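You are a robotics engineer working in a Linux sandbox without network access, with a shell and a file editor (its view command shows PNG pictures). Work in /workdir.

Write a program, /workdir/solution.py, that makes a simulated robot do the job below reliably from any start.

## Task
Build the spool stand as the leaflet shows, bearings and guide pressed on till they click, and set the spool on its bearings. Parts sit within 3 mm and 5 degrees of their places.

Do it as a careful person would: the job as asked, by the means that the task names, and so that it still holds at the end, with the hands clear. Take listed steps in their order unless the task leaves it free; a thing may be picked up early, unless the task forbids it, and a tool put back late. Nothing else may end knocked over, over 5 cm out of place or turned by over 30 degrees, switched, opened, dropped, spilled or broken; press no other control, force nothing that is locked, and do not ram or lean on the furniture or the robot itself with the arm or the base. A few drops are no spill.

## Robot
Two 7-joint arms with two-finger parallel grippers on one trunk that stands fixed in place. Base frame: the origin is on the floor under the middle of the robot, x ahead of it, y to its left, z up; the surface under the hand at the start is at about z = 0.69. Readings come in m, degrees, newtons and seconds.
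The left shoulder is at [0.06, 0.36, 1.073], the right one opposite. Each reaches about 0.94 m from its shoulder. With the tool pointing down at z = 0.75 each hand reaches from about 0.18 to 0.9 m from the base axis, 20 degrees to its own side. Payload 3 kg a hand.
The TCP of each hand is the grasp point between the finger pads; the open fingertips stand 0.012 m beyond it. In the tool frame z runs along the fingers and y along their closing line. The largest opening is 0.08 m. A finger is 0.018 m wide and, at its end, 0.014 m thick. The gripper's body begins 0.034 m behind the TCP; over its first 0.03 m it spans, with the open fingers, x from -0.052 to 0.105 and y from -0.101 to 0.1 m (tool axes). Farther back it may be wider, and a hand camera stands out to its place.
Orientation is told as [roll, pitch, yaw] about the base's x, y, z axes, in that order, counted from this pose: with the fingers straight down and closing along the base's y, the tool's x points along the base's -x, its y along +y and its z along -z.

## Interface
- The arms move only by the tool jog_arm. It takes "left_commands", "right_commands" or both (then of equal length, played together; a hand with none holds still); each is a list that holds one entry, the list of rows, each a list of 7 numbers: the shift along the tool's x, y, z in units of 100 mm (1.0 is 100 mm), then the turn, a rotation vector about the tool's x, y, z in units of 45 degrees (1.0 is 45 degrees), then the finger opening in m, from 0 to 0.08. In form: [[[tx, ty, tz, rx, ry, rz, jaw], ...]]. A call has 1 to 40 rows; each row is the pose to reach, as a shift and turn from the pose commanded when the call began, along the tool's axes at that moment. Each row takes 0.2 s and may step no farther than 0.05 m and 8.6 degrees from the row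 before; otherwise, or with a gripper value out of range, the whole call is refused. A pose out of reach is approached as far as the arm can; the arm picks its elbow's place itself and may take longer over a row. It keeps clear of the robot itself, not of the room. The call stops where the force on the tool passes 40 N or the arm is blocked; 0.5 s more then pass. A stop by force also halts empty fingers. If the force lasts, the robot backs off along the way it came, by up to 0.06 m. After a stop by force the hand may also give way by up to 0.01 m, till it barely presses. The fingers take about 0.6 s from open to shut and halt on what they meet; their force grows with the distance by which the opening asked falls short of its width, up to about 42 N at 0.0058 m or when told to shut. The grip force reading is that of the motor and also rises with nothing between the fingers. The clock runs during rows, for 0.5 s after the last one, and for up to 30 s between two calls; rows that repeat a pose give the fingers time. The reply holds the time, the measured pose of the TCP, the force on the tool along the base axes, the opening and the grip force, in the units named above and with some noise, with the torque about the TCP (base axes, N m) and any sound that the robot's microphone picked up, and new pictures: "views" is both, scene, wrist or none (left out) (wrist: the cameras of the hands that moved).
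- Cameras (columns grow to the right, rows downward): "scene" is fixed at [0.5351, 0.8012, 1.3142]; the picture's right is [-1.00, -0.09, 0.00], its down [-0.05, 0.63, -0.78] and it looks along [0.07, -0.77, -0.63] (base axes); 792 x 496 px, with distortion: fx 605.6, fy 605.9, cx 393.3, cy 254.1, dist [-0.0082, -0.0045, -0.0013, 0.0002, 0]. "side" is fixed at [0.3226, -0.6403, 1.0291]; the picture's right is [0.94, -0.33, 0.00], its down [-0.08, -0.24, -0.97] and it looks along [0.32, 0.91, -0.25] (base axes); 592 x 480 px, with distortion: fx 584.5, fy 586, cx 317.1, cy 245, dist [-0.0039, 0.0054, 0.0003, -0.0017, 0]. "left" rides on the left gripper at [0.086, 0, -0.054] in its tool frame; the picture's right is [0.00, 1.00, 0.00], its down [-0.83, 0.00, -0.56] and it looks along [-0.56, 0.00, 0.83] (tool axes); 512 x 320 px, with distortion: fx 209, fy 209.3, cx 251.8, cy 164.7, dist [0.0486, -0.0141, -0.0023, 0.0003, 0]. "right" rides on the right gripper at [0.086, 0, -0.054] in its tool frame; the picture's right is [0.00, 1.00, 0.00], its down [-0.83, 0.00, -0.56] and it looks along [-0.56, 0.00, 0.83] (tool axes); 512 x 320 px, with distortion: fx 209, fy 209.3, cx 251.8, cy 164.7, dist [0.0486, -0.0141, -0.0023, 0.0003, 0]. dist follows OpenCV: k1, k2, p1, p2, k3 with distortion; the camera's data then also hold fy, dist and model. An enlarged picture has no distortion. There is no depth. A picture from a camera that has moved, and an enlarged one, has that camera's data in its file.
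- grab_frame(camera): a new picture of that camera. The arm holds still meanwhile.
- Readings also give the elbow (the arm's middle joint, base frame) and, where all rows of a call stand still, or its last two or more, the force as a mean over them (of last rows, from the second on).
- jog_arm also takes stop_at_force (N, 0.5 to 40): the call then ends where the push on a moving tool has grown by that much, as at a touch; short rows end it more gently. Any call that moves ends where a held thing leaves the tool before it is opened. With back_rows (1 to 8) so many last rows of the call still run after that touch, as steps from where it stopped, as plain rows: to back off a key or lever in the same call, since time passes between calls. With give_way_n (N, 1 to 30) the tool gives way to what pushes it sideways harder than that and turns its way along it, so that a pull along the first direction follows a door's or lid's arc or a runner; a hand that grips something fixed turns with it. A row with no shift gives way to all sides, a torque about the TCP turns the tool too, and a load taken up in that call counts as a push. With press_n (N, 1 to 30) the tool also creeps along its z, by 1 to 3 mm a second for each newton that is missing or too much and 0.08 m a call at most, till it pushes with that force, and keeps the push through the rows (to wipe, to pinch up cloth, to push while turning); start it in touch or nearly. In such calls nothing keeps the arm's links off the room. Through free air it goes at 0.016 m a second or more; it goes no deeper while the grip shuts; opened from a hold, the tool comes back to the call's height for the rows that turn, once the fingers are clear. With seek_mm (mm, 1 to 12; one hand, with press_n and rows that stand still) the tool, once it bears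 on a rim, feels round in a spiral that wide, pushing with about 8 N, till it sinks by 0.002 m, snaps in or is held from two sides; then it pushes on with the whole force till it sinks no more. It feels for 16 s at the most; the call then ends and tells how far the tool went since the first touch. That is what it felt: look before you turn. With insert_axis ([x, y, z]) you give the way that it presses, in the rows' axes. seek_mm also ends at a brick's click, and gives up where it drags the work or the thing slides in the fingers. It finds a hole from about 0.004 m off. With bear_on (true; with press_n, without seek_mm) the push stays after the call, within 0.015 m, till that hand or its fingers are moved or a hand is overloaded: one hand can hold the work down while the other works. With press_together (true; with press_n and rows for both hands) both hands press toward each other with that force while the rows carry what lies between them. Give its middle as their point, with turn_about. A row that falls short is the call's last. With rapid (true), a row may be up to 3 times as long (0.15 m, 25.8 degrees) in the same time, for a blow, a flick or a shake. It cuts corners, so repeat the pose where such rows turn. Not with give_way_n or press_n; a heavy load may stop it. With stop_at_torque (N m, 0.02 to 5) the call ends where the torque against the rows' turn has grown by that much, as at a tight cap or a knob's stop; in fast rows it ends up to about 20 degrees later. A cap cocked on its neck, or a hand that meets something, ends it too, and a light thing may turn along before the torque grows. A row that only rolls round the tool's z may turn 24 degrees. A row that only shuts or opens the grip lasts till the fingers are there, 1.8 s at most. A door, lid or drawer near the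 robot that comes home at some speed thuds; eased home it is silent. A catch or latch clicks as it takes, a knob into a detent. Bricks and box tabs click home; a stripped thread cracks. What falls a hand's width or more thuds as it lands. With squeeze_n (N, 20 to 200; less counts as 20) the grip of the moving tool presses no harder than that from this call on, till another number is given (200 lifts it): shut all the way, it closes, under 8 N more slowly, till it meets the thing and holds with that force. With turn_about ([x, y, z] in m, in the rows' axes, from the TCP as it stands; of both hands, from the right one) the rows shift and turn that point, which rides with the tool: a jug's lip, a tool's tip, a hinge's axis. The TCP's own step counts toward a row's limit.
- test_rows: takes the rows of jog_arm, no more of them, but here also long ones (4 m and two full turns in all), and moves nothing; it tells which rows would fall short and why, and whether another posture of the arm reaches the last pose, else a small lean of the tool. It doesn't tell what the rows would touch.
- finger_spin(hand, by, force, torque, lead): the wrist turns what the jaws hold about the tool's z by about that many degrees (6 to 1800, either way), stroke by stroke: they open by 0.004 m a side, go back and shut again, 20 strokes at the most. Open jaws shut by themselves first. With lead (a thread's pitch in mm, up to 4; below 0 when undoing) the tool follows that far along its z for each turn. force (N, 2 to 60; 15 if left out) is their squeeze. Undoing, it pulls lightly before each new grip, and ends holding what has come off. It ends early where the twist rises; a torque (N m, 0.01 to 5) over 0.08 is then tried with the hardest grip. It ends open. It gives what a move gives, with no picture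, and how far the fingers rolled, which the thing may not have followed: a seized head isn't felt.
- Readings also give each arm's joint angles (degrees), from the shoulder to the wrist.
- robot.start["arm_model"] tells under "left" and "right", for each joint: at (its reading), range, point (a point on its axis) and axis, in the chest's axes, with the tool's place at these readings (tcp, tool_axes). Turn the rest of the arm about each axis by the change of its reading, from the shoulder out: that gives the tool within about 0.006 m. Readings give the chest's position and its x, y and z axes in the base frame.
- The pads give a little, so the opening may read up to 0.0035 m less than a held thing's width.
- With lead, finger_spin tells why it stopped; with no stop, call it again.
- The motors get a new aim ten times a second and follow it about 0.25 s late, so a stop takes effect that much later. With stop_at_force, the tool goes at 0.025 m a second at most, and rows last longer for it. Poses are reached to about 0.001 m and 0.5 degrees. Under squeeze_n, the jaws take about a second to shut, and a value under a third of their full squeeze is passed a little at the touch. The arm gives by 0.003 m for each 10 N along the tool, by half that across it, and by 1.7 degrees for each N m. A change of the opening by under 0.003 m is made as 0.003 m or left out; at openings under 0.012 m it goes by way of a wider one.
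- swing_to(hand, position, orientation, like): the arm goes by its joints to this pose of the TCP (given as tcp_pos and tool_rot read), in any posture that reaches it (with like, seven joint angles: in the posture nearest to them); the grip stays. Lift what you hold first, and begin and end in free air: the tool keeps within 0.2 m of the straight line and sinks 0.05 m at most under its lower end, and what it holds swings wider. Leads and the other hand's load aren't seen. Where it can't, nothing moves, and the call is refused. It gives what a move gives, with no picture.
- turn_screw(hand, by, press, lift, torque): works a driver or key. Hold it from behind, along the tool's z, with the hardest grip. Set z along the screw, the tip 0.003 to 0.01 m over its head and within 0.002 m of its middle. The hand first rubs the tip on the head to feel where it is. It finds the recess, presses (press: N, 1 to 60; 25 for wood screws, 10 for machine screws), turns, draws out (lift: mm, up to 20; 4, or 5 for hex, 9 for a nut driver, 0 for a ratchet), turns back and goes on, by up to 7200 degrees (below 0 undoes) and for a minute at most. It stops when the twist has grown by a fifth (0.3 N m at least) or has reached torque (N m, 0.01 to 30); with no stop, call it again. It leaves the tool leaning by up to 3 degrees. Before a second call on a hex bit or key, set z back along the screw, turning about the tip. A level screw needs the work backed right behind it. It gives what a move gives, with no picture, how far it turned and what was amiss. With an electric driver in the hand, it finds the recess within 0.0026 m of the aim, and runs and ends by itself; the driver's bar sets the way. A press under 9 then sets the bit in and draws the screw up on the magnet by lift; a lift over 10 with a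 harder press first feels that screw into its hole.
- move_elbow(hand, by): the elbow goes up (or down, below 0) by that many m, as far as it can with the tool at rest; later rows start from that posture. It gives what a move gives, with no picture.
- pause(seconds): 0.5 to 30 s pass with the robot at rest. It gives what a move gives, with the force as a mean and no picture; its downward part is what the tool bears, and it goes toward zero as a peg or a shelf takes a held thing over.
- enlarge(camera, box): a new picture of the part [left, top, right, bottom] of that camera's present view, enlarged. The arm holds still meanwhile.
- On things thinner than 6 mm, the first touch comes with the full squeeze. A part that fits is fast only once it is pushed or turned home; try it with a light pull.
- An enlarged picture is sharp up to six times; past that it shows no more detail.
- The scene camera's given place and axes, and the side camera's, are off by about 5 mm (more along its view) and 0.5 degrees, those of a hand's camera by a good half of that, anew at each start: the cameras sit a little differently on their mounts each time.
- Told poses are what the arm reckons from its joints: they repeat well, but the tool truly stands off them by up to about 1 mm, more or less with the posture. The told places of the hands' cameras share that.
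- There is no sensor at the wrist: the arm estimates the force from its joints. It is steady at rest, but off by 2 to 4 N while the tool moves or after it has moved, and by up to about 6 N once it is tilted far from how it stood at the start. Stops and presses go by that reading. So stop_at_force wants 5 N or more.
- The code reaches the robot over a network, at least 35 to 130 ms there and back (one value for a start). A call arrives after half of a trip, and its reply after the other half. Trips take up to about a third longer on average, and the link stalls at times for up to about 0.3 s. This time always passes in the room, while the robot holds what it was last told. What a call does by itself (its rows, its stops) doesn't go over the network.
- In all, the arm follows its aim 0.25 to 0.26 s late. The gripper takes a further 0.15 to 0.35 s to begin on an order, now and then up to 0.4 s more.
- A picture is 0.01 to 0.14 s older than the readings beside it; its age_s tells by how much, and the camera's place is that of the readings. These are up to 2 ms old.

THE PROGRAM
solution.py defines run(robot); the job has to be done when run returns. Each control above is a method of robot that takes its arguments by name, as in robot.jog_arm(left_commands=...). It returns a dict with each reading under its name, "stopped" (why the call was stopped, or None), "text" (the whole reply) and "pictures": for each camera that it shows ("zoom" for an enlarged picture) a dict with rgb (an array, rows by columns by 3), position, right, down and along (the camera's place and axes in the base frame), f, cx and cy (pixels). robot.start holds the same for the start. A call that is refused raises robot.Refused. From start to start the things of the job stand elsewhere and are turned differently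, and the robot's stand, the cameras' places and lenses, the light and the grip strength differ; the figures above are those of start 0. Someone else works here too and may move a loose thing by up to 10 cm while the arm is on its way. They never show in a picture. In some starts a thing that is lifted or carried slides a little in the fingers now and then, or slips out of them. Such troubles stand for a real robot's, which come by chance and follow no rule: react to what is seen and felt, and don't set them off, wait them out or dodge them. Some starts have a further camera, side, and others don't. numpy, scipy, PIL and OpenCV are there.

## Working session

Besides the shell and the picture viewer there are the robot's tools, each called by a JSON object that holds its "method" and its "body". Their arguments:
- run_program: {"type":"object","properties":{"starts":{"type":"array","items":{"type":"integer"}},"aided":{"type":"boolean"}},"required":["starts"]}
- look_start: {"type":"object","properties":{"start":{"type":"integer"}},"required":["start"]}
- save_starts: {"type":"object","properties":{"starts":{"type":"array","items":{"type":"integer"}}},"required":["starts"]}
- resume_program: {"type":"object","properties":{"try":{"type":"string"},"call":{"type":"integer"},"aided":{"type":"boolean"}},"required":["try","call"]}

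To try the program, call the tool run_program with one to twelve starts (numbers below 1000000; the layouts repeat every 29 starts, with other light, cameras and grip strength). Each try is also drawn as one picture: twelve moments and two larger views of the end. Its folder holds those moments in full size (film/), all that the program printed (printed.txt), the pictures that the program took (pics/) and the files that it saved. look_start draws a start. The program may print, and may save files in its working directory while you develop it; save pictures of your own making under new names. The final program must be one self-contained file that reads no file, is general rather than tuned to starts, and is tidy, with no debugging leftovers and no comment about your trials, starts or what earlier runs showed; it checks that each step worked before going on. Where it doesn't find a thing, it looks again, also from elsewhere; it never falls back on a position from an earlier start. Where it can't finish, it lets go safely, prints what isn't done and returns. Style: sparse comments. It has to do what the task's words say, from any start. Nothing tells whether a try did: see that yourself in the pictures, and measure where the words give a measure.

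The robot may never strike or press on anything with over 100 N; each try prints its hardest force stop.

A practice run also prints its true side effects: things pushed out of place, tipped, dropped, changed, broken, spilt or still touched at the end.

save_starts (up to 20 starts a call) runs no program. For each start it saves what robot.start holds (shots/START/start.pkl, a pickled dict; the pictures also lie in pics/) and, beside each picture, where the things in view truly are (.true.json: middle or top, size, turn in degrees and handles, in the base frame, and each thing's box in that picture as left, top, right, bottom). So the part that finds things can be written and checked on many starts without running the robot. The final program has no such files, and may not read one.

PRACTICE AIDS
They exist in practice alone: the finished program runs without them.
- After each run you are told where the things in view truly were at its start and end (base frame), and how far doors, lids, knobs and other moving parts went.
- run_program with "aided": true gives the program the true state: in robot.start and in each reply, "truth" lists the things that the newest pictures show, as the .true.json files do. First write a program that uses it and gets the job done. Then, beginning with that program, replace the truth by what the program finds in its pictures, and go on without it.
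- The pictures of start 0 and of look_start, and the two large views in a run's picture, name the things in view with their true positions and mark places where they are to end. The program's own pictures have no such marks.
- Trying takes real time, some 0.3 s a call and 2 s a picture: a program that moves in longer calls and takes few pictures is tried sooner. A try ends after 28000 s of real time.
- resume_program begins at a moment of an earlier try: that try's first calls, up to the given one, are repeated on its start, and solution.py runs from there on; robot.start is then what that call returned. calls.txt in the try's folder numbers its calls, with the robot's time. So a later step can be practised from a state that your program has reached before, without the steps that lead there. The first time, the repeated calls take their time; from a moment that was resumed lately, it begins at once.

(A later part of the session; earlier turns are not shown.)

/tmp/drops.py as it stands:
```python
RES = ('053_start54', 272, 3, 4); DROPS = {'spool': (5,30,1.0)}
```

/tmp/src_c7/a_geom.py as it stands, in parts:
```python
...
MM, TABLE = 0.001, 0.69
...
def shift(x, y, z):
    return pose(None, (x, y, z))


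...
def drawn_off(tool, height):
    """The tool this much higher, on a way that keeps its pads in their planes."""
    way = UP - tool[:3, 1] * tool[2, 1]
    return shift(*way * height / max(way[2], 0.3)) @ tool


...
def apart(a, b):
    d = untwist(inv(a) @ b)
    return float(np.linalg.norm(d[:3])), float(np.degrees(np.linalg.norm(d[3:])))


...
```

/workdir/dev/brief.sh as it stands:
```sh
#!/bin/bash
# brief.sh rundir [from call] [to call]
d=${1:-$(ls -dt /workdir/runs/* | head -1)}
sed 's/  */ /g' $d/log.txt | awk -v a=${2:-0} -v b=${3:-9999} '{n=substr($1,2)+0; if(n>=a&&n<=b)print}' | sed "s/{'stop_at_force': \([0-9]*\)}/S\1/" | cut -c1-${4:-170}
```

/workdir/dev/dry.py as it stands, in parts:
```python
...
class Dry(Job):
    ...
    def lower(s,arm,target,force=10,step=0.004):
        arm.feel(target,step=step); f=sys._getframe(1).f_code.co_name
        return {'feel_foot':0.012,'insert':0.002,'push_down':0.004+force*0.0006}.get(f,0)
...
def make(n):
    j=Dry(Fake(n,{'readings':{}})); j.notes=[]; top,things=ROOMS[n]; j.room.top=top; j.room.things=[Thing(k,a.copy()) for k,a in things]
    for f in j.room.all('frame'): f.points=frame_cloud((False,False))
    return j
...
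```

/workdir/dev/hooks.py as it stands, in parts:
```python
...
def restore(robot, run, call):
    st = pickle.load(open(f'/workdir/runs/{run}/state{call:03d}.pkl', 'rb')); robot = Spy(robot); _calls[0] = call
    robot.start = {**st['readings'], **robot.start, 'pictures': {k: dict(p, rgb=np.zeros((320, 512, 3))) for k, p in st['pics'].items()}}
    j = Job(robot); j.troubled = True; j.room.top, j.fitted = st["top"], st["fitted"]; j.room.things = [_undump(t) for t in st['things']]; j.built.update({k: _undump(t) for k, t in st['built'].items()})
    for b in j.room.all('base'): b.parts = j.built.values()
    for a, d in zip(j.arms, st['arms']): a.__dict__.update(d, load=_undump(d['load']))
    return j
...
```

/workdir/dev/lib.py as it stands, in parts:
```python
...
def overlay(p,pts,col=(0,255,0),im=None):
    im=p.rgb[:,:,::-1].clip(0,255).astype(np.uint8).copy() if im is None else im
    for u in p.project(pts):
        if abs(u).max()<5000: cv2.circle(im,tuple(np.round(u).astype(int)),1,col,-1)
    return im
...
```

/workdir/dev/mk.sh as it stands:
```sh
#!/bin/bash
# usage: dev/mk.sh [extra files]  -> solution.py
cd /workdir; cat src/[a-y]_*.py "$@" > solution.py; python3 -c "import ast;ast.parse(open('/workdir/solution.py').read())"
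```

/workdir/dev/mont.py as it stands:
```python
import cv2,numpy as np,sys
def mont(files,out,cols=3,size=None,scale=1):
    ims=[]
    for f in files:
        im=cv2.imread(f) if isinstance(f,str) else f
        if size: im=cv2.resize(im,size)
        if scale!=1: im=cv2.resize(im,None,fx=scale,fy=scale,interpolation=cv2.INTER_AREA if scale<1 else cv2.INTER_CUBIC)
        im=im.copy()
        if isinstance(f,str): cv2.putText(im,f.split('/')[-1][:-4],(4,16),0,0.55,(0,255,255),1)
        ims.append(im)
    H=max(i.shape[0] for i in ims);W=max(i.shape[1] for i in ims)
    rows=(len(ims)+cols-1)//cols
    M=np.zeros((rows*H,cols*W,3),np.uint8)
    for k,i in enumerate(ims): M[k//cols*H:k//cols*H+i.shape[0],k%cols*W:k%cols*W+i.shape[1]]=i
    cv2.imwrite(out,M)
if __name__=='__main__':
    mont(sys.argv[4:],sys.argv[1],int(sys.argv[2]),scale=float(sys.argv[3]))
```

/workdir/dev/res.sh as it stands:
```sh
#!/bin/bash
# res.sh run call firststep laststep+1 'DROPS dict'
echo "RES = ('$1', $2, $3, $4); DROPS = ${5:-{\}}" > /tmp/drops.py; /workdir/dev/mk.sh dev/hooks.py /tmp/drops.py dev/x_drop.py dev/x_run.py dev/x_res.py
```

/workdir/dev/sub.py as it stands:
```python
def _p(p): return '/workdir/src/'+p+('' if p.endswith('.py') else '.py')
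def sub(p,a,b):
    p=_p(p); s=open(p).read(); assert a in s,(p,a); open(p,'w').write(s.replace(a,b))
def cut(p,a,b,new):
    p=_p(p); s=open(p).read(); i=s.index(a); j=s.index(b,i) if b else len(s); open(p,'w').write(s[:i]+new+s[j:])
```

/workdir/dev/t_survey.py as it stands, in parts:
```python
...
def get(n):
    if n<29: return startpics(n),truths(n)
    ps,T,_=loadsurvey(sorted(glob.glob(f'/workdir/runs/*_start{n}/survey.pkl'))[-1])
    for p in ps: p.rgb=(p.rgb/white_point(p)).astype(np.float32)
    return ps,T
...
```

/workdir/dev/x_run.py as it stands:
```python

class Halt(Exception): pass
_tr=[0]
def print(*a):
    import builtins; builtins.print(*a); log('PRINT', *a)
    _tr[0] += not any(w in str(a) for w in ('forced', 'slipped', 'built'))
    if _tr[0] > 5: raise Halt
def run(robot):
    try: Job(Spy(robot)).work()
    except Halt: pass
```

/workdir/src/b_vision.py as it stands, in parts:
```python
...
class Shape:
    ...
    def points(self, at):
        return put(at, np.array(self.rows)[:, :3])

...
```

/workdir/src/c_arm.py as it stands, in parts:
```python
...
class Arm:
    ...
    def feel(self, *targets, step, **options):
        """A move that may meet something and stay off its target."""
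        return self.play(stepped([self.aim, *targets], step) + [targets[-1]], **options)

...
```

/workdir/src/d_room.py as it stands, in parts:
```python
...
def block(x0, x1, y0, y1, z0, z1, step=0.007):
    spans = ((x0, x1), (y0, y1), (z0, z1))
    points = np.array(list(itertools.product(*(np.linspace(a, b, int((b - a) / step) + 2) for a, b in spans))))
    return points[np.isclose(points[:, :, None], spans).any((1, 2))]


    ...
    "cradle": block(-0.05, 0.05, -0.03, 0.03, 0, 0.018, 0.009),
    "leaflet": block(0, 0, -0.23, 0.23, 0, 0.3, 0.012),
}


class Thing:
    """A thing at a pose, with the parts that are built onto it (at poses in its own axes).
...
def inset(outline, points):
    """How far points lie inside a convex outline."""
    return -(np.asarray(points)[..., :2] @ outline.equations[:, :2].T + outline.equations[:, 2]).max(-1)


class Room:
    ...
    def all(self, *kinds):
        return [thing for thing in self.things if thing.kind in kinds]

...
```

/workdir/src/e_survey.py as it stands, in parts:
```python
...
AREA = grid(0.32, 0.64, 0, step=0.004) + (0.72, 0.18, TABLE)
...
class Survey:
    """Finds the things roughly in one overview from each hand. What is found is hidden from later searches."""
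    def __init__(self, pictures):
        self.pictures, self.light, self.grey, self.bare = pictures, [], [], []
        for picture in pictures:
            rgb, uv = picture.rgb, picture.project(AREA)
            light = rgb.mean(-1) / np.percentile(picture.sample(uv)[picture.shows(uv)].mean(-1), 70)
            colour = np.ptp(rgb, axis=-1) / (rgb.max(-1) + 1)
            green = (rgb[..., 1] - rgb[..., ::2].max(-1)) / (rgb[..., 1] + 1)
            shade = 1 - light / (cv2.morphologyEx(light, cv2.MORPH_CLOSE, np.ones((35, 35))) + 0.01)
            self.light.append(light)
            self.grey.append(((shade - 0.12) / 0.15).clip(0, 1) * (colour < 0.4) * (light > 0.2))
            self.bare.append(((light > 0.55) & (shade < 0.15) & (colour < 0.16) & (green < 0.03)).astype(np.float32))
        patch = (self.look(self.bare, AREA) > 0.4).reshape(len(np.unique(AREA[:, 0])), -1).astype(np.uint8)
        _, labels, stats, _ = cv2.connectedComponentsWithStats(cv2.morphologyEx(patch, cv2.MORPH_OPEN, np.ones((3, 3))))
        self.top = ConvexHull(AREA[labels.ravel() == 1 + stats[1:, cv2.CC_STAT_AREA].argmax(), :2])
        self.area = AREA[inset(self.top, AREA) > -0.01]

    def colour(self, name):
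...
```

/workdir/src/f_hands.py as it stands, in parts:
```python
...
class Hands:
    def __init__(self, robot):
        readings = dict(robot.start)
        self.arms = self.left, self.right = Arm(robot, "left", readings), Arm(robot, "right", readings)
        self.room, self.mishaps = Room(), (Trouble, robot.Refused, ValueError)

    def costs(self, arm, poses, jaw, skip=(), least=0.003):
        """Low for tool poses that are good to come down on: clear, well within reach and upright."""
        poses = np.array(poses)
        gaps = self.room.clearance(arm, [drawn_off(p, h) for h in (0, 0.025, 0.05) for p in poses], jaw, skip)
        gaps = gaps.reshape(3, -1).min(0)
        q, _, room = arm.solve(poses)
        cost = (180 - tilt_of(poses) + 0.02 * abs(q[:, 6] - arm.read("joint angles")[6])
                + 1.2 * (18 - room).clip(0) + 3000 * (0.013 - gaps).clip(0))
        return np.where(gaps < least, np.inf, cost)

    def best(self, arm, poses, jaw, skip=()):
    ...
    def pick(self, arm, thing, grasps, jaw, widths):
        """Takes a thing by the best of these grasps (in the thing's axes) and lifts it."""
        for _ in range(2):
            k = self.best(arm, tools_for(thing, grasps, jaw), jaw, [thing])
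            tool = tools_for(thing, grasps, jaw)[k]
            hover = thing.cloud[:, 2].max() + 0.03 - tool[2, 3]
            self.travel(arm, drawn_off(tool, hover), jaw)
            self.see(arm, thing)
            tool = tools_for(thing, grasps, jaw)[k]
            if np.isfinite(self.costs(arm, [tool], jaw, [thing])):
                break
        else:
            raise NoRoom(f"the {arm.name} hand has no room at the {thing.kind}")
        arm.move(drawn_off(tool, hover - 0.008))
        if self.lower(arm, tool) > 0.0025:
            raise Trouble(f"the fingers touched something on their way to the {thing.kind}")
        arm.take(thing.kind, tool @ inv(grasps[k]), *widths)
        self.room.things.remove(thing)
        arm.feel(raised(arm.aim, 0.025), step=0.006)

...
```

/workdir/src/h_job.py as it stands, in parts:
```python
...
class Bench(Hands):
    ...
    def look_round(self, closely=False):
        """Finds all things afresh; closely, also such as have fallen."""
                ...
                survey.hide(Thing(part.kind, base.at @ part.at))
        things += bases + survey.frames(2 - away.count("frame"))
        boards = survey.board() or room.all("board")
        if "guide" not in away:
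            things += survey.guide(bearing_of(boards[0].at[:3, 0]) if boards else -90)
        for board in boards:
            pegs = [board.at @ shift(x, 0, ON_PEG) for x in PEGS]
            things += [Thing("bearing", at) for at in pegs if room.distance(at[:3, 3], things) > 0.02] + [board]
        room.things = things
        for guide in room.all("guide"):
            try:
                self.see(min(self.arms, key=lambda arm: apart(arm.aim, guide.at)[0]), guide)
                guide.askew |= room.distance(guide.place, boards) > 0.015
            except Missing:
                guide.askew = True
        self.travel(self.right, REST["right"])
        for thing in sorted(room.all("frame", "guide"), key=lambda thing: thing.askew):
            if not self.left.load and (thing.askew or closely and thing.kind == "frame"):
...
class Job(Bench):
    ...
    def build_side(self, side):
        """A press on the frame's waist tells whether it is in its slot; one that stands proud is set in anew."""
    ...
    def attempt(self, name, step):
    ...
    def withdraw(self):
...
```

```bash
cd /workdir/dev; python3 - <<'E'
import pickle,numpy as np
R=pickle.load(open('rooms.pkl','rb'))
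for n in range(29):
    top,things=R[n]
    v=top.points[top.vertices]; e=np.roll(v,-1,0)-v; L=np.linalg.norm(e,axis=1)
    out=[]
    for a,d,l in zip(v,e,L):
        if l>0.08 and a[1]<0.05 and (a+d)[1]<0.05: out.append(f'({a[0]:.2f},{a[1]:.3f})->({(a+d)[0]:.2f},{(a+d)[1]:.3f})')
    print(n,*out)
E
cat > e1.py <<'E'
from sub import *
sub('d_room','''    "leaflet": block(0, 0, -0.23, 0.23, 0, 0.3, 0.012),
''','''    "leaflet": block(0, 0, -0.23, 0.23, 0, 0.3, 0.012),
    "next table": block(0.36, 1.0, -0.14, -0.01, 0.052, 0.052, 0.012),
''')
sub('f_hands','''        self.room, self.mishaps = Room(), (Trouble, robot.Refused, ValueError)
''','''        self.room, self.touches, self.mishaps = Room(), [], (Trouble, robot.Refused, ValueError)
''')
sub('f_hands','''        """Low for tool poses that are good to come down on: clear, well within reach and upright."""
''','''        """Low for tool poses that are good to come down on: clear, well within reach, upright and not twice blocked."""
''')
sub('f_hands','''        return np.where(gaps < least, np.inf, cost)
''','''        blocked = np.array([sum((np.array(apart(p, touch)) < (0.012, 25)).all() for touch in self.touches) for p in poses])
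        return np.where((gaps < least) | (blocked > 1), np.inf, cost)
''')
sub('f_hands','''        if self.lower(arm, tool) > 0.0025:
            raise''','''        if self.lower(arm, tool) > 0.0025:
            self.touches.append(tool)
            arm.feel(drawn_off(tool, hover), step=0.008)
            raise''')
sub('h_job','''        room.things = things
''','''        room.things = things + [Thing("next table", shift(0, room.top.min_bound[1], TABLE))]
''')
E
python3 e1.py; sed -i "s/j.room.things=\[Thing(k,a.copy()) for k,a in things\]/j.room.things=[Thing(k,a.copy()) for k,a in things]+[Thing('next table',shift(0,top.min_bound[1],TABLE))]/" dry.py; cd ..; dev/mk.sh dev/hooks.py dev/x_run.py; cd dev; head -20 lib.py; (time python3 dry.py - 0) 2>&1 | tail -34
```

```text
0 (0.45,-0.196)->(0.79,-0.304) (0.82,-0.304)->(1.04,-0.232)
1 (0.51,-0.248)->(0.96,-0.352) (0.98,-0.344)->(1.04,-0.248)
2 (0.51,-0.348)->(0.85,-0.360) (0.86,-0.360)->(1.03,-0.348)
3 (0.50,-0.296)->(0.89,-0.460) (0.95,-0.460)->(1.04,-0.296)
4 (0.56,-0.196)->(0.91,-0.300) (0.94,-0.296)->(1.04,-0.196)
5 (0.56,-0.196)->(0.91,-0.208) (0.92,-0.208)->(1.01,-0.200)
6 (0.46,-0.296)->(0.86,-0.296) (0.86,-0.296)->(1.04,-0.172)
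7 (0.51,-0.296)->(0.89,-0.428) (0.93,-0.416)->(1.04,0.012)
8 (0.55,0.016)->(0.56,-0.196) (0.56,-0.196)->(1.01,-0.220)
9 (0.46,-0.148)->(0.71,-0.176) (0.73,-0.176)->(1.04,-0.148)
10 (0.50,-0.196)->(0.78,-0.200) (0.78,-0.200)->(1.04,-0.200)
11 (0.56,-0.196)->(0.81,-0.200) (0.81,-0.200)->(0.91,-0.200) (0.91,-0.200)->(1.04,-0.196)
12 (0.56,-0.248)->(0.92,-0.352) (0.94,-0.352)->(1.04,-0.252)
13 (0.55,0.012)->(0.56,-0.348) (0.56,-0.348)->(1.04,-0.348)
14 (0.50,-0.192)->(0.51,-0.300) (0.51,-0.300)->(0.94,-0.432) (0.96,-0.428)->(1.04,-0.296)
15 (0.55,-0.348)->(0.98,-0.460)
16 (0.51,-0.036)->(0.55,-0.196) (0.55,-0.196)->(0.98,-0.348)
17 (0.50,-0.300)->(1.04,-0.404)
18 (0.50,-0.196)->(1.04,-0.200)
19 (0.56,-0.152)->(0.94,-0.164) (0.95,-0.164)->(1.04,-0.148)
20 (0.54,-0.196)->(0.83,-0.200) (0.83,-0.200)->(0.96,-0.200) (0.96,-0.200)->(1.04,-0.196)
21 (0.46,-0.196)->(0.92,-0.324) (0.96,-0.320)->(1.04,-0.196) (0.46,-0.048)->(0.46,-0.196)
22 (0.60,-0.252)->(0.92,-0.256) (0.92,-0.256)->(1.04,-0.256)
23 (0.59,-0.204)->(1.00,-0.204)
24 (0.55,-0.052)->(0.56,-0.148) (0.56,-0.148)->(1.03,-0.368)
25 (0.50,-0.100)->(0.53,-0.248) (0.53,-0.248)->(1.04,-0.452)
26 (0.60,-0.248)->(0.98,-0.384) (1.02,-0.348)->(1.04,-0.244)
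27 (0.60,-0.248)->(1.04,-0.412)
28 (0.50,-0.196)->(0.87,-0.220) (0.89,-0.220)->(1.04,-0.200)
import sys,pickle,glob,os
sys.path.insert(0,'/workdir/dev')
exec(''.join(open(f).read() for f in sorted(glob.glob('/workdir/src/[a-y]_*.py'))))
from mont import mont
np.set_printoptions(precision=2,suppress=True,linewidth=170)
def loadfit(path):
    ps,guess,slack,reach,at=pickle.load(open(path,'rb')); out=[]
    for d in ps:
        p=Picture.__new__(Picture); p.__dict__.update(d); p.rgb=d['rgb'].astype(np.float32); out.append(p)
    return out,guess,slack,reach,at
def P(p): return f'{np.round(p[:3,3]*1000,2)} rpy{np.round(Rotation.from_matrix(p[:3,:3]).as_euler("xyz",degrees=True),2)}'
def overlay(p,pts,col=(0,255,0),im=None):
    im=p.rgb[:,:,::-1].clip(0,255).astype(np.uint8).copy() if im is None else im
    for u in p.project(pts):
        if abs(u).max()<5000: cv2.circle(im,tuple(np.round(u).astype(int)),1,col,-1)
    return im
def loadsurvey(path):
    ps,T,rd=pickle.load(open(path,'rb')); out=[]
    for d in ps:
        p=Picture.__new__(Picture); p.__dict__.update(d); p.rgb=d['rgb'].astype(np.float32); out.append(p)
0 0  ok aside aside tow 17s
1 0  ok aside tow 16s
2 0  ok aside aside tow tow tow 21s
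3 0  ok aside aside tow 18s
4 0  ok aside aside tow tow 20s
5 0  ok aside aside tow tow 18s
6 0  ok aside aside tow 17s
7 0  ok aside aside tow tow 17s
8 0  ok aside aside tow 17s
9 0  ok aside aside tow 17s
10 0  ok aside tow 12s
11 0  ok aside aside tow tow tow 20s
12 0  ok aside aside tow 17s
13 0  ok aside aside tow 16s
14 0  ok aside aside tow 16s
15 0  ok aside aside tow tow 16s
16 0  ok aside aside tow tow 18s
17 0  ok aside aside tow tow 16s
18 0  ok aside aside tow 15s
19 0  ok aside aside tow 11s
20 0  ok aside aside tow 18s
21 0  ok aside tow 18s
22 0  ok aside aside tow tow tow 22s
23 0  ok aside aside tow 16s
24 0  ok aside aside tow tow 17s
25 0  ok aside aside tow 13s
26 0  ok aside aside tow 16s
27 0  ok aside aside tow 14s
28 0  ok aside tow 15s

real	8m7.095s
user	7m45.313s
sys	0m0.357s
```

```bash
cd /workdir/dev; grep -l "rooms.pkl" *.py; sed -n 20,40p lib.py; grep -n "rooms.pkl" -B14 $(grep -l "dump.*rooms.pkl" *.py | head -1) | head -50; ls ../runs/060_start78 | grep -v -E "^(fit|any|state)"; cat hooks.py | head -90
```

```text
dry.py
t_plan.py
t_plan2.py
        p=Picture.__new__(Picture); p.__dict__.update(d); p.rgb=d['rgb'].astype(np.float32); out.append(p)
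    return out,list({(t['name'],tuple(t['centre'])):t for t in T}.values()),rd
import json
from PIL import Image
def loadpic(run,name,arm=0):
    st=pickle.load(open(sorted(glob.glob(f'/workdir/runs/{run}/state*.pkl'))[-1],'rb')); a=st['arms'][arm]
    raw=json.load(open(f'/workdir/runs/{run}/pics/{name}.json')); raw['rgb']=np.array(Image.open(f'/workdir/runs/{run}/pics/{name}.png').convert('RGB'))
    rot=Rotation.from_matrix(np.stack([raw['right'],raw['down'],raw['along']],1)).as_matrix()
    return Picture(raw,pose(rot,raw['position'])@inv(CAMERA),a['mount'],a['white'])
1-from t_survey import *
2-def room_of(n):
3-    room=Room(); T=truths(n); pics,_=get(n+29 if n<12 else n); S=Survey(pics); S.spool(); room.top=S.top; room.things=S.leaflet()
4-    for t in T:
5-        c=t['centre']; nm=t['name']
6-        if 'base' in nm: room.things.append(Thing('base',flat(*c[:2],0.706,t['yaw'])))
7-        if 'frame' in nm: room.things.append(Thing('frame',flat(*c[:2],0.694,t['yaw'])@shift(0,-0.025,0)))
8-        if 'sample' in nm: room.things+=[Thing('spool',flat(*c,t['yaw'])),Thing('cradle',flat(*c[:2],0.69,t['yaw']))]
9-        if 'guide' in nm: room.things.append(Thing('guide',flat(*c[:2],0.694,t['yaw'])))
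10-        if 'board' in nm:
11-            B=flat(*c[:2],0.694,t['yaw']); room.things+=[Thing('board',B)]+[Thing('bearing',B@shift(x,0,0.015)) for x in PEGS]
12-    return room
13-if __name__=='__main__':
14-    out={n:room_of(n) for n in range(29)}
15:    pickle.dump({n:(r.top,[(t.kind,t.at) for t in r.things]) for n,r in out.items()},open('rooms.pkl','wb'))
calls.txt
film
film.png
log.txt
pics
printed.txt
solution.py


# ---- development hooks
import pickle, time as _time
np.set_printoptions(precision=2, suppress=True, linewidth=200)
_log = open('log.txt', 'w'); _n = [0]; _calls=[0]
def log(*a):
    __import__('builtins').print(f'[{_calls[0]}]', *a, file=_log); _log.flush()
def P(p):
    return f'{np.round(p[:3,3]*1000,2)} rpy{np.round(Rotation.from_matrix(p[:3,:3]).as_euler("xyz",degrees=True),2)}'
_fit = fit
def fit(picture, shape, guess, slack, reach, *a, **k):
    pictures = [picture]
    at, share = _fit(picture, shape, guess, slack, reach, *a, **k)
    _n[0] += 1
    for j, p in enumerate(pictures):
        im = p.rgb[:, :, ::-1].clip(0, 255).astype(np.uint8).copy()
        pt = shape.seen_from(put(inv(at), p.camera[:3, 3]))[0]
        for u in p.project(put(at, pt)):
            if abs(u).max() < 5000: cv2.circle(im, tuple(np.round(u).astype(int)), 1, (0, 255, 0), -1)
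        cv2.putText(im, f'{share:.2f}', (440, 15), 0, 0.5, (0, 255, 255))
        cv2.imwrite(f'fit{_n[0]:03d}_{j}.jpg', im)
    d = untwist(inv(guess) @ at)
    log(f'fit{_n[0]}', shape.colour, f'share {share:.2f}', P(at), 'moved', d[:3] * 1000, np.degrees(d[3:]))
    pickle.dump(([dict(vars(p), rgb=p.rgb.clip(0,255).astype(np.uint8)) for p in pictures], guess, slack, reach, at), open(f'fit{_n[0]:03d}.pkl', 'wb'))
    return at, share
class Spy:
    def __init__(s, robot): s.robot, s.start, s.Refused = robot, robot.start, robot.Refused; s.truth = list(robot.start.get('truth', []))
    def __getattr__(s, name):
        def call(**k):
            r = getattr(s.robot, name)(**k); _calls[0] += 1
            if r.get('truth'): s.truth = r['truth']
            if name not in ('enlarge', 'grab_frame', 'test_rows'):
                h = k.get('hand') or ('left' if 'left_commands' in k else 'right')
                extra = [l for l in r['text'].split('\n') if not l.startswith(('time', 'left_', 'right_', 'chest','stops so far')) and 'joints allow' not in l]
                log('   ', name[:3], h[0], f"t={r['time']}", np.array(r[h + '_tcp_pos']) * 1000, np.array(r[h + '_tool_rot']), 'F', np.array(r[h + '_ft_force']), 'w', r[h + '_gripper_width'], 'q', np.array(r[h + '_joint angles']).astype(int)[[2, 3, 6]], *(['HEARD', {a: b for a, b in r.items() if 'heard' in a or 'sound' in a}] if 'heard' in r['text'] else []),
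                    {a: b for a, b in k.items() if 'commands' not in a} or '', ' | '.join(extra).replace('the force on the tool changed by as much as was asked; the commanded pose now lies on the row\'s line, as far along as the tool got','touch')[:300])
            return r
        return call
def truth(robot, name):
    return [t for t in robot.start['truth'] if name in t['name']]
def tframe(t):
    return flat(*t['centre'][:2], 0.694, t['yaw']) @ shift(0, -0.025, 0)
def tool(point, yaw, lean=0):
    return flat(*point, yaw) @ turn('y', lean) @ DOWN
def snap(arm, name, points=None, margin=0.01):
    p = arm.photo(points, margin); cv2.imwrite(name + '.png', p.rgb[:, :, ::-1].clip(0, 255).astype(np.uint8)); return p
def settle(arm, target, tol=0.15 * MM):
    for _ in range(5):
        e = target[:3, 3] - arm.pose[:3, 3]
        if np.linalg.norm(e) < tol: break
        arm.move(shift(*e) @ arm.aim)
def resumed(robot, n):
    robot = Spy(robot); s = pickle.load(open(f'/workdir/shots/{n}/start.pkl', 'rb'))
    robot.start = {**s, **{k: v for k, v in robot.start.items() if k != 'pictures'}}
    return robot

_near = fit_near
def fit_near(picture, shape, guess, slack, reach, others):
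    global fit
    at, share = fit(picture, shape, guess, slack, reach)
    if share < 0.72:
        keep, fit = fit, _fit
        far, more = _near(picture, shape, guess, slack, reach, others); fit = keep
        if more > share + 0.01: log('<< near', round(share, 2), round(more, 2), np.round(apart(guess, far), 3)); fit(picture, shape, far, slack, reach / 4); return far, more
    return at, share
def _traced(cls, name):
    f = getattr(cls, name)
    def g(self, *a, **k):
        log('>>', name, *[getattr(x, 'kind', getattr(x, 'name', '')) or (x if isinstance(x, (int, float)) else '') for x in a])
        if name in _SAVE: save_state(self)
        try: r = f(self, *a, **k)
        except Trouble as e: log('!!', name, e); raise
        if name in ('look_round',): log('ROOM', *[f'{t.kind}{np.round(t.place*1000).astype(int)}{bearing_of(t.at[:3,0]):.0f}' + (f'/tilt{tilt_of(t.at):.0f}' if t.askew else '') for t in self.room.things if t.kind not in ('cradle','leaflet','board') and abs(t.height-PEG_LEVEL)>1e-6])
        if name == 'make_out': log('<< make_out', a[0].kind, P(a[0].at), a[0].askew, f'tilt {tilt_of(a[0].at):.0f}')
        if name == 'spool_seated' and self.room.all('spool'): log('<< seated', r, P(inv(self.base.level @ shift(SLOT_X, 0, SPOOL_HEIGHT)) @ self.room.one('spool').at))
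        if name in ('press', 'lower', 'insert'): log('<<', name, round(float(r) * 1000, 2))
        return r
    setattr(cls, name, g)
for _name in 'raise_spool stand_spool nudge check_pins look_round move_aside put_away make_out place_base fit_bearings fetch_bearing set_bearing insert build_side plant_guide load_spool press lower pick hand_over set_down see_load recover feel_foot find_bearings fetch_frame pass_frame_back spool_seated lower_spool'.split(): _traced(Job, _name)
_SAVE = 'move_aside place_base fit_bearings set_bearing build_side plant_guide load_spool hand_over recover feel_foot insert look_round'.split()
_gaps = bearing_gaps
def bearing_gaps(*a):
    r = _gaps(*a); log('<< gaps', [x if x is None else round(float(x) * 1000, 2) for x in r]); return r
_quiet = [False]
_any = any_pose
def any_pose(picture, kind):
    global fit
    keep, fit = fit, _fit
    t = _time.time(); at, share = _any(picture, kind); fit = keep
```

```bash
cd /workdir/dev; cat t_survey.py | head -30; cat > e1.py <<'E'
from sub import *
sub('e_survey','''        self.top = ConvexHull(AREA[labels.ravel() == 1 + stats[1:, cv2.CC_STAT_AREA].argmax(), :2])
        self.area = AREA[inset(self.top, AREA) > -0.01]
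''','''        spots = AREA[labels.ravel() == 1 + stats[1:, cv2.CC_STAT_AREA].argmax(), :2]
        self.area = AREA[inset(ConvexHull(spots), AREA) > -0.01]
        # Farther back, the next table's leaflet blends with the top; the near part shows the true edge.
        self.top = ConvexHull(spots[spots[:, 1] >= spots[spots[:, 0] < spots[:, 0].min() + 0.16, 1].min()])
''')
E
python3 e1.py; cat > t_top.py <<'E'
from t_survey import *
ims=[]
for n in range(29):
    pics,_=get(n+29 if n<12 else n); S=Survey(pics); print(n,np.round(S.top.min_bound,3),end='; ')
    v=S.top.points[S.top.vertices]; pts=np.concatenate([np.linspace(a,b,30) for a,b in zip(v,np.roll(v,-1,0))]); 
    im=overlay(pics[1],np.c_[pts,np.full(len(pts),TABLE)],(0,0,255)); cv2.putText(im,str(n),(5,20),0,0.7,(0,255,255),2); ims.append(cv2.resize(im,None,fx=0.6,fy=0.6))
ims.append(0*ims[0])
cv2.imwrite('/tmp/tops.png',np.vstack([np.hstack(ims[k:k+5]) for k in range(0,30,5)]))
E
python3 t_top.py
```

```text
from lib import *
import json,time
def startpics(n):
    st=pickle.load(open(f'/workdir/shots/{n}/start.pkl','rb')); out=[]
    for h in('left','right'):
        r=dict(st['pictures'][h]); K=np.array([[r['f'],0,r['cx']],[0,r.get('fy',r['f']),r['cy']],[0,0,1]]); K2=K.copy(); K2[1,1]=r['f']
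        r['rgb']=cv2.undistort(r['rgb'],K,np.array(r['dist']),None,K2)
        a=Arm(type('R',(),{'start':st}),h,st); p=Picture(r,a.pose,CAMERA); p=Picture(r,a.pose,CAMERA,white_point(p)); p.hide_fingers(0.08); out.append(p)
    return out
def truths(n):
    T={}
    for f in glob.glob(f'/workdir/shots/{n}/pics/*.true.json'):
        for t in json.load(open(f))['things']: T[t['name'],tuple(t['centre'])]=t
    return list(T.values())
def get(n):
    if n<29: return startpics(n),truths(n)
    ps,T,_=loadsurvey(sorted(glob.glob(f'/workdir/runs/*_start{n}/survey.pkl'))[-1])
    for p in ps: p.rgb=(p.rgb/white_point(p)).astype(np.float32)
    return ps,T
def ortho(pics,things,hull=None):
    g=np.stack(np.meshgrid(np.arange(0.8,-0.45,-0.003),np.arange(1.1,0.38,-0.003)),-1)[...,::-1]; g=np.concatenate([g,0*g[...,:1]+0.69],-1)
    a,b=[p.sample(p.project(g)) for p in pics]; im=np.where((g[...,1]>0.05)[...,None],a,b)[:,:,::-1].clip(0,255).astype(np.uint8).copy()
    px=lambda P_:np.stack([(0.8-P_[:,1])/0.003,(1.1-P_[:,0])/0.003],1).round().astype(np.int32)
    for t in things:
        c=t.cloud
        if t.kind=='leaflet': c=c[c[:,2]<0.7]
        cv2.polylines(im,[cv2.convexHull(px(c))],True,(0,0,255) if t.kind=='leaflet' else (0,255,0),1)
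    if hull is not None: cv2.polylines(im,[px(hull.points[hull.vertices])],True,(255,0,255),1)
    return im
if __name__=='__main__':
0 [ 0.45 -0.2 ]; 1 [ 0.5  -0.25]; 2 [ 0.5  -0.35]; 3 [ 0.5 -0.3]; 4 [ 0.55 -0.2 ]; 5 [ 0.56 -0.2 ]; 6 [ 0.45 -0.3 ]; 7 [ 0.5 -0.3]; 8 [ 0.55 -0.2 ]; 9 [ 0.46 -0.15]; 10 [ 0.5 -0.2]; 11 [ 0.55 -0.2 ]; 12 [ 0.56 -0.25]; 13 [ 0.55 -0.35]; 14 [ 0.5 -0.3]; 15 [ 0.54 -0.35]; 16 [ 0.51 -0.2 ]; 17 [ 0.5 -0.3]; 18 [ 0.5 -0.2]; 19 [ 0.55 -0.15]; 20 [ 0.51 -0.2 ]; 21 [ 0.46 -0.2 ]; 22 [ 0.6  -0.25]; 23 [ 0.51 -0.2 ]; 24 [ 0.55 -0.15]; 25 [ 0.5  -0.25]; 26 [ 0.6  -0.25]; 27 [ 0.6  -0.25]; 28 [ 0.5 -0.2]; 
```

View /tmp/tops.png

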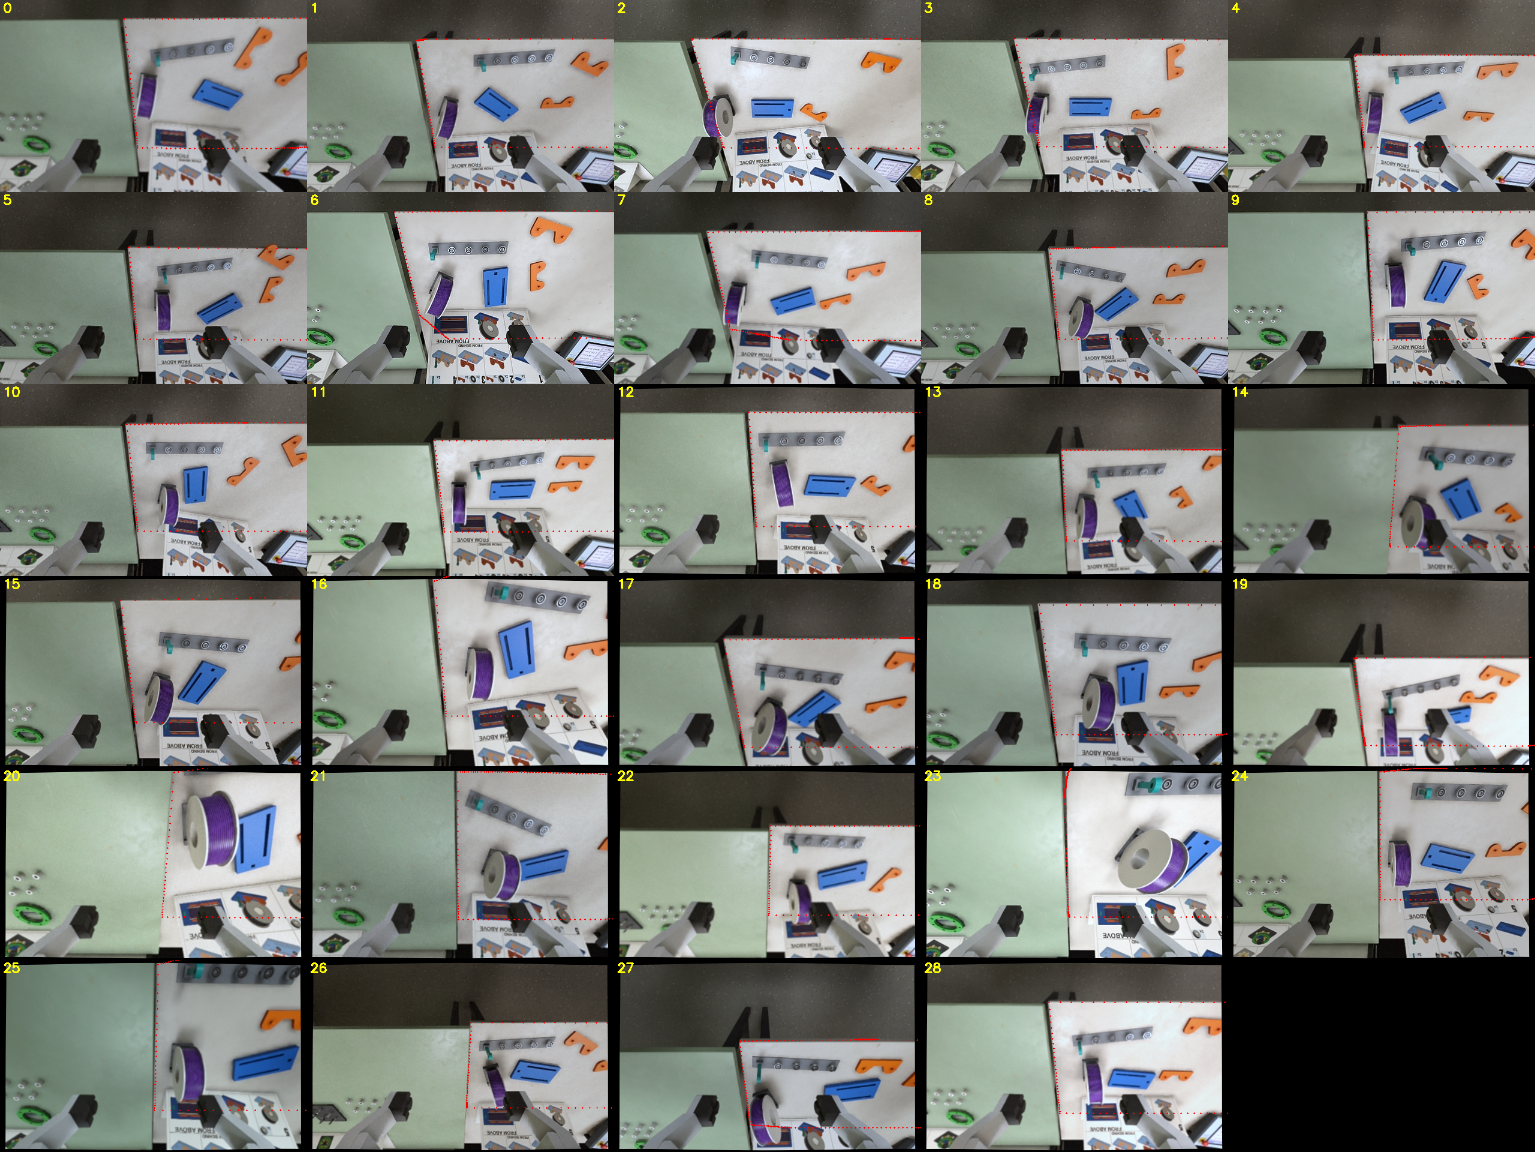

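```bash
cd /workdir/dev; cat > e1.py <<'E'
from sub import *
sub('d_room','block(0.36, 1.0, -0.14, -0.01, 0.052, 0.052, 0.012)','block(-0.04, 0.5, -0.14, -0.01, 0.052, 0.052, 0.012)')
sub('h_job','shift(0, room.top.min_bound[1], TABLE)','shift(*room.top.min_bound, TABLE)')
E
python3 e1.py; sed -i "s/shift(0,top.min_bound\[1\],TABLE)/shift(*top.min_bound,TABLE)/" dry.py; python3 - <<'E'
from t_survey import *
R=pickle.load(open('rooms.pkl','rb'))
for n in range(29):
    pics,_=get(n+29 if n<12 else n); R[n]=(Survey(pics).top,R[n][1])
pickle.dump(R,open('rooms.pkl','wb'))
E
(OMP_NUM_THREADS=1 nohup python3 dry.py - 0 > /tmp/dry.txt 2>&1 &); cat x_res.py; cat x_top.py; cd ..; dev/res.sh 060_start78 493 2 4
```

```text
def run(robot):
    j = restore(robot, RES[0], RES[1])
    steps = [("the first frame", lambda: j.build_side(1)), ("the second frame", lambda: j.build_side(-1)), ("the guide", j.plant_guide), ("the spool", j.load_spool)][RES[2]:RES[3]]
    try:
        while steps and j.attempt(*steps[0]): del steps[0]
        j.withdraw()
    except Halt: pass
def run(robot):
    j = restore(robot, RES[0], RES[1])
    try:
        j.look_round(); j.attempt('the spool', j.load_spool); j.withdraw()
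    except Halt: pass
```

```bash
cd /workdir; cat dev/x_run.py; sed -n 90,130p dev/hooks.py; cat > dev/x_top.py <<'E'
def run(robot):
    j = restore(robot, RES[0], RES[1])
    steps = [("the first frame", lambda: j.build_side(1)), ("the second frame", lambda: j.build_side(-1)), ("the guide", j.plant_guide), ("the spool", j.load_spool)][RES[2]:RES[3]]
    try:
        j.room.top = None; j.look_round(True)
        while steps and j.attempt(*steps[0]): del steps[0]
        j.withdraw()
    except Halt: pass
E
dev/mk.sh dev/hooks.py /tmp/drops.py dev/x_drop.py dev/x_run.py dev/x_top.py
```

```text
class Halt(Exception): pass
_tr=[0]
def print(*a):
    import builtins; builtins.print(*a); log('PRINT', *a)
    _tr[0] += not any(w in str(a) for w in ('forced', 'slipped', 'built'))
    if _tr[0] > 5: raise Halt
def run(robot):
    try: Job(Spy(robot)).work()
    except Halt: pass
    t = _time.time(); at, share = _any(picture, kind); fit = keep
    _n[0] += 1; log(f'any{_n[0]}', kind, f'share {share:.2f} {_time.time()-t:.1f}s')
    pickle.dump(([dict(vars(picture), rgb=picture.rgb.clip(0,255).astype(np.uint8))], kind, None, None, at), open(f'any{_n[0]:03d}.pkl', 'wb'))
    im = picture.rgb[:, :, ::-1].clip(0, 255).astype(np.uint8).copy(); im[picture.hidden > 0] //= 2
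    if at is not None:
        for u in picture.project(put(at, SHAPES[kind].seen_from(put(inv(at), picture.camera[:3, 3]))[0])): cv2.circle(im, tuple(np.round(u).astype(int)), 1, (0, 255, 0), -1)
    cv2.putText(im, f'{share:.2f}', (440, 15), 0, 0.5, (0, 255, 255)); cv2.imwrite(f'any{_n[0]:03d}.jpg', im)
    return at, share
def _dump(t): return t and (t.kind, t.at, t.askew, t.height)
def _undump(d):
    if d: t = Thing(*d[:3]); t.height = d[3]; return t
def save_state(j):
    pics = {a.name: dict(j.left.robot.start['pictures'][a.name], rgb=None) for a in j.arms}
    pickle.dump(dict(pics=pics, top=j.room.top, fitted=j.fitted, things=[_dump(t) for t in j.room.things], built={k: _dump(t) for k, t in j.built.items()}, readings={k: v for k, v in j.left.readings.items() if k not in ('pictures', 'truth')},
        arms=[dict(mount=a.mount, white=a.white, aim=a.aim, jaw=a.jaw, held=getattr(a, 'held', 0), load=_dump(a.load)) for a in j.arms]), open(f'state{_calls[0]:03d}.pkl', 'wb'))
def restore(robot, run, call):
    st = pickle.load(open(f'/workdir/runs/{run}/state{call:03d}.pkl', 'rb')); robot = Spy(robot); _calls[0] = call
    robot.start = {**st['readings'], **robot.start, 'pictures': {k: dict(p, rgb=np.zeros((320, 512, 3))) for k, p in st['pics'].items()}}
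    j = Job(robot); j.troubled = True; j.room.top, j.fitted = st["top"], st["fitted"]; j.room.things = [_undump(t) for t in st['things']]; j.built.update({k: _undump(t) for k, t in st['built'].items()})
    for b in j.room.all('base'): b.parts = j.built.values()
    for a, d in zip(j.arms, st['arms']): a.__dict__.update(d, load=_undump(d['load']))
    return j
_play = Arm.play
def play(self, path, **o):
    r = _play(self, path, **o)
    d = self.pose[:3, 3] - self.aim[:3, 3]
    if np.linalg.norm(d) > 0.0015: log('      off', np.round(d * 1000, 1), round(apart(self.aim, self.pose)[1], 1))
    return r
Arm.play = play
def _once(name):
    f = globals()[name]
    def g(picture, *a):
        global fit
        if fit is _fit: return f(picture, *a)
        keep, fit = fit, _fit
        try: at, share = f(picture, *a)
        finally: fit = keep
        _n[0] += 1; log(f'fit{_n[0]}', name, f'share {share:.2f}', P(at), f'tilt {tilt_of(at):.0f}')
        im = picture.rgb[:, :, ::-1].clip(0, 255).astype(np.uint8).copy()
        for u in picture.project((FLANGE if 'flange' in name else BEARING).points(at)):
            if abs(u).max() < 5000: cv2.circle(im, tuple(np.round(u).astype(int)), 1, (0, 255, 0), -1)
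```

{"method": "resume_program", "body": {"try": "060_start78", "call": 493, "aided": true}}

```text
start 78: the program ran to its end; ended at 1403 s after 89 calls; force stops 0; side effects: none; picture: runs/061_start78/film.png
truly, at the start (base frame, m): stand base middle [0.698, 0.027, 0.698], turned 23.0 degrees; side frame middle [0.608, 0.337, 0.699], turned -94.0 degrees; side frame middle [0.649, 0.198, 0.699], turned -43.0 degrees; sample spool middle [0.646, -0.133, 0.766], turned 11.0 degrees; ball bearing middle [0.518, 0.059, 0.705], turned -87.0 degrees; ball bearing middle [0.521, 0.006, 0.705], turned -87.0 degrees; ball bearing middle [0.524, -0.047, 0.705], turned -87.0 degrees; ball bearing middle [0.527, -0.1, 0.705], turned -87.0 degrees; filament guide middle [0.529, -0.153, 0.733], turned -87.0 degrees; spool cradle middle [0.646, -0.133, 0.698], turned 11.0 degrees; peg board middle [0.524, -0.047, 0.699], turned -87.0 degrees; roller middle [0.765, -0.539, 0.749], turned -90.0 degrees
truly, at the end (base frame, m): stand base middle [0.628, 0.19, 0.698], turned 28.0 degrees; side frame middle [0.606, 0.205, 0.721], turned 28.0 degrees; side frame middle [0.628, 0.163, 0.721], turned -152.0 degrees; sample spool middle [0.646, -0.133, 0.766], turned 11.0 degrees; ball bearing middle [0.571, 0.182, 0.724], turned 28.0 degrees; ball bearing middle [0.645, 0.222, 0.724], turned 28.0 degrees; ball bearing middle [0.663, 0.187, 0.724], turned -152.0 degrees; ball bearing middle [0.589, 0.147, 0.724], turned -152.0 degrees; filament guide middle [0.491, -0.146, 0.7], turned -63.0 degrees; peg board middle [0.524, -0.047, 0.699], turned -87.0 degrees; spool cradle middle [0.646, -0.133, 0.698], turned 11.0 degrees; roller middle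 [0.765, -0.539, 0.749], turned -90.0 degrees
truly, parts that move: spare teaching panel stop button slides from 0 (shut) to 5 (open) mm: 0 at the start, 0 to 0 on the way, 0 at the end
the guide: there is no getting at the guide
the guide: there is no getting at the guide
the guide: there is no getting at the guide
the guide: there is no getting at the guide
the guide: there is no getting at the guide
the guide: there is no getting at the guide
```

```bash
cd /workdir; dev/brief.sh runs/061_start78 493 530 170 | grep -v -E "fit|jog|mov " | head -30; ls runs/061_start78/{any*.jpg,state*}; cat /tmp/dry.txt
```

```text
[493] >> look_round True
[503] >> make_out guide
[505] any9 guide share 0.89 5.0s
[505] << make_out guide [ 524.64 -128.39 696.12] rpy[-87.4 2.37 117.56] True tilt 87
[505] ROOM spool[ 646 -134 766]11 base[626 190 706]28 guide[ 525 -128 696]118/tilt87 next table[ 452 -216 690]0
[505] >> plant_guide
[505] >> move_aside guide
[505] >> pick left guide 0.036 
[505] !! pick the left hand has no room there
[505] >> nudge guide
[505] !! nudge there is no getting at the guide
[505] !! move_aside there is no getting at the guide
[505] !! plant_guide there is no getting at the guide
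[505] PRINT the guide: there is no getting at the guide
[505] >> recover False
[510] >> look_round
[519] >> make_out guide
[521] any18 guide share 0.88 4.7s
[521] << make_out guide [ 524.24 -129.19 694.64] rpy[-82.63 3.45 116.18] True tilt 83
[521] ROOM spool[ 647 -133 766]12 base[626 190 706]28 guide[ 524 -129 695]116/tilt83 next table[ 452 -200 690]0
[521] >> plant_guide
[521] >> move_aside guide
[521] >> pick left guide 0.036 
[521] !! pick the left hand has no room there
[521] >> nudge guide
[521] !! nudge there is no getting at the guide
[521] !! move_aside there is no getting at the guide
[521] !! plant_guide there is no getting at the guide
[521] PRINT the guide: there is no getting at the guide
[521] >> recover False
runs/061_start78/any009.jpg
runs/061_start78/any018.jpg
runs/061_start78/any027.jpg
runs/061_start78/any036.jpg
runs/061_start78/any045.jpg
runs/061_start78/any054.jpg
runs/061_start78/state493.pkl
runs/061_start78/state505.pkl
runs/061_start78/state510.pkl
runs/061_start78/state521.pkl
runs/061_start78/state526.pkl
runs/061_start78/state537.pkl
runs/061_start78/state542.pkl
runs/061_start78/state552.pkl
runs/061_start78/state557.pkl
runs/061_start78/state568.pkl
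runs/061_start78/state573.pkl
runs/061_start78/state582.pkl
0 0  ok aside aside tow 15s
1 0  ok aside tow 15s
2 0  ok aside aside tow tow tow 19s
3 0  ok aside aside tow 17s
4 0  ok aside aside tow tow 17s
5 0  ok aside aside tow tow 12s
6 0  ok aside aside tow 9s
7 0  ok aside aside tow tow 12s
8 0  ok aside aside tow 12s
9 0  ok aside aside tow 13s
10 0  ok aside tow 12s
11 0  ok aside aside tow tow tow 11s
12 0  ok aside aside tow 9s
13 0  ok aside aside tow 9s
14 0  ok aside aside tow 11s
15 0  ok aside aside tow tow 9s
16 0  ok aside aside tow tow 9s
17 0  ok aside aside tow tow 8s
18 0  ok aside aside tow 7s
19 0  ok aside aside tow 10s
20 0  ok aside aside tow 11s
21 0  ok aside tow 8s
22 0  ok aside aside tow tow tow 9s
23 0  ok aside aside tow 7s
24 0  ok aside aside tow tow 8s
25 0  ok aside aside tow 12s
26 0  ok aside aside tow 11s
27 0  ok aside aside tow 9s
28 0  ok aside tow 8s
```

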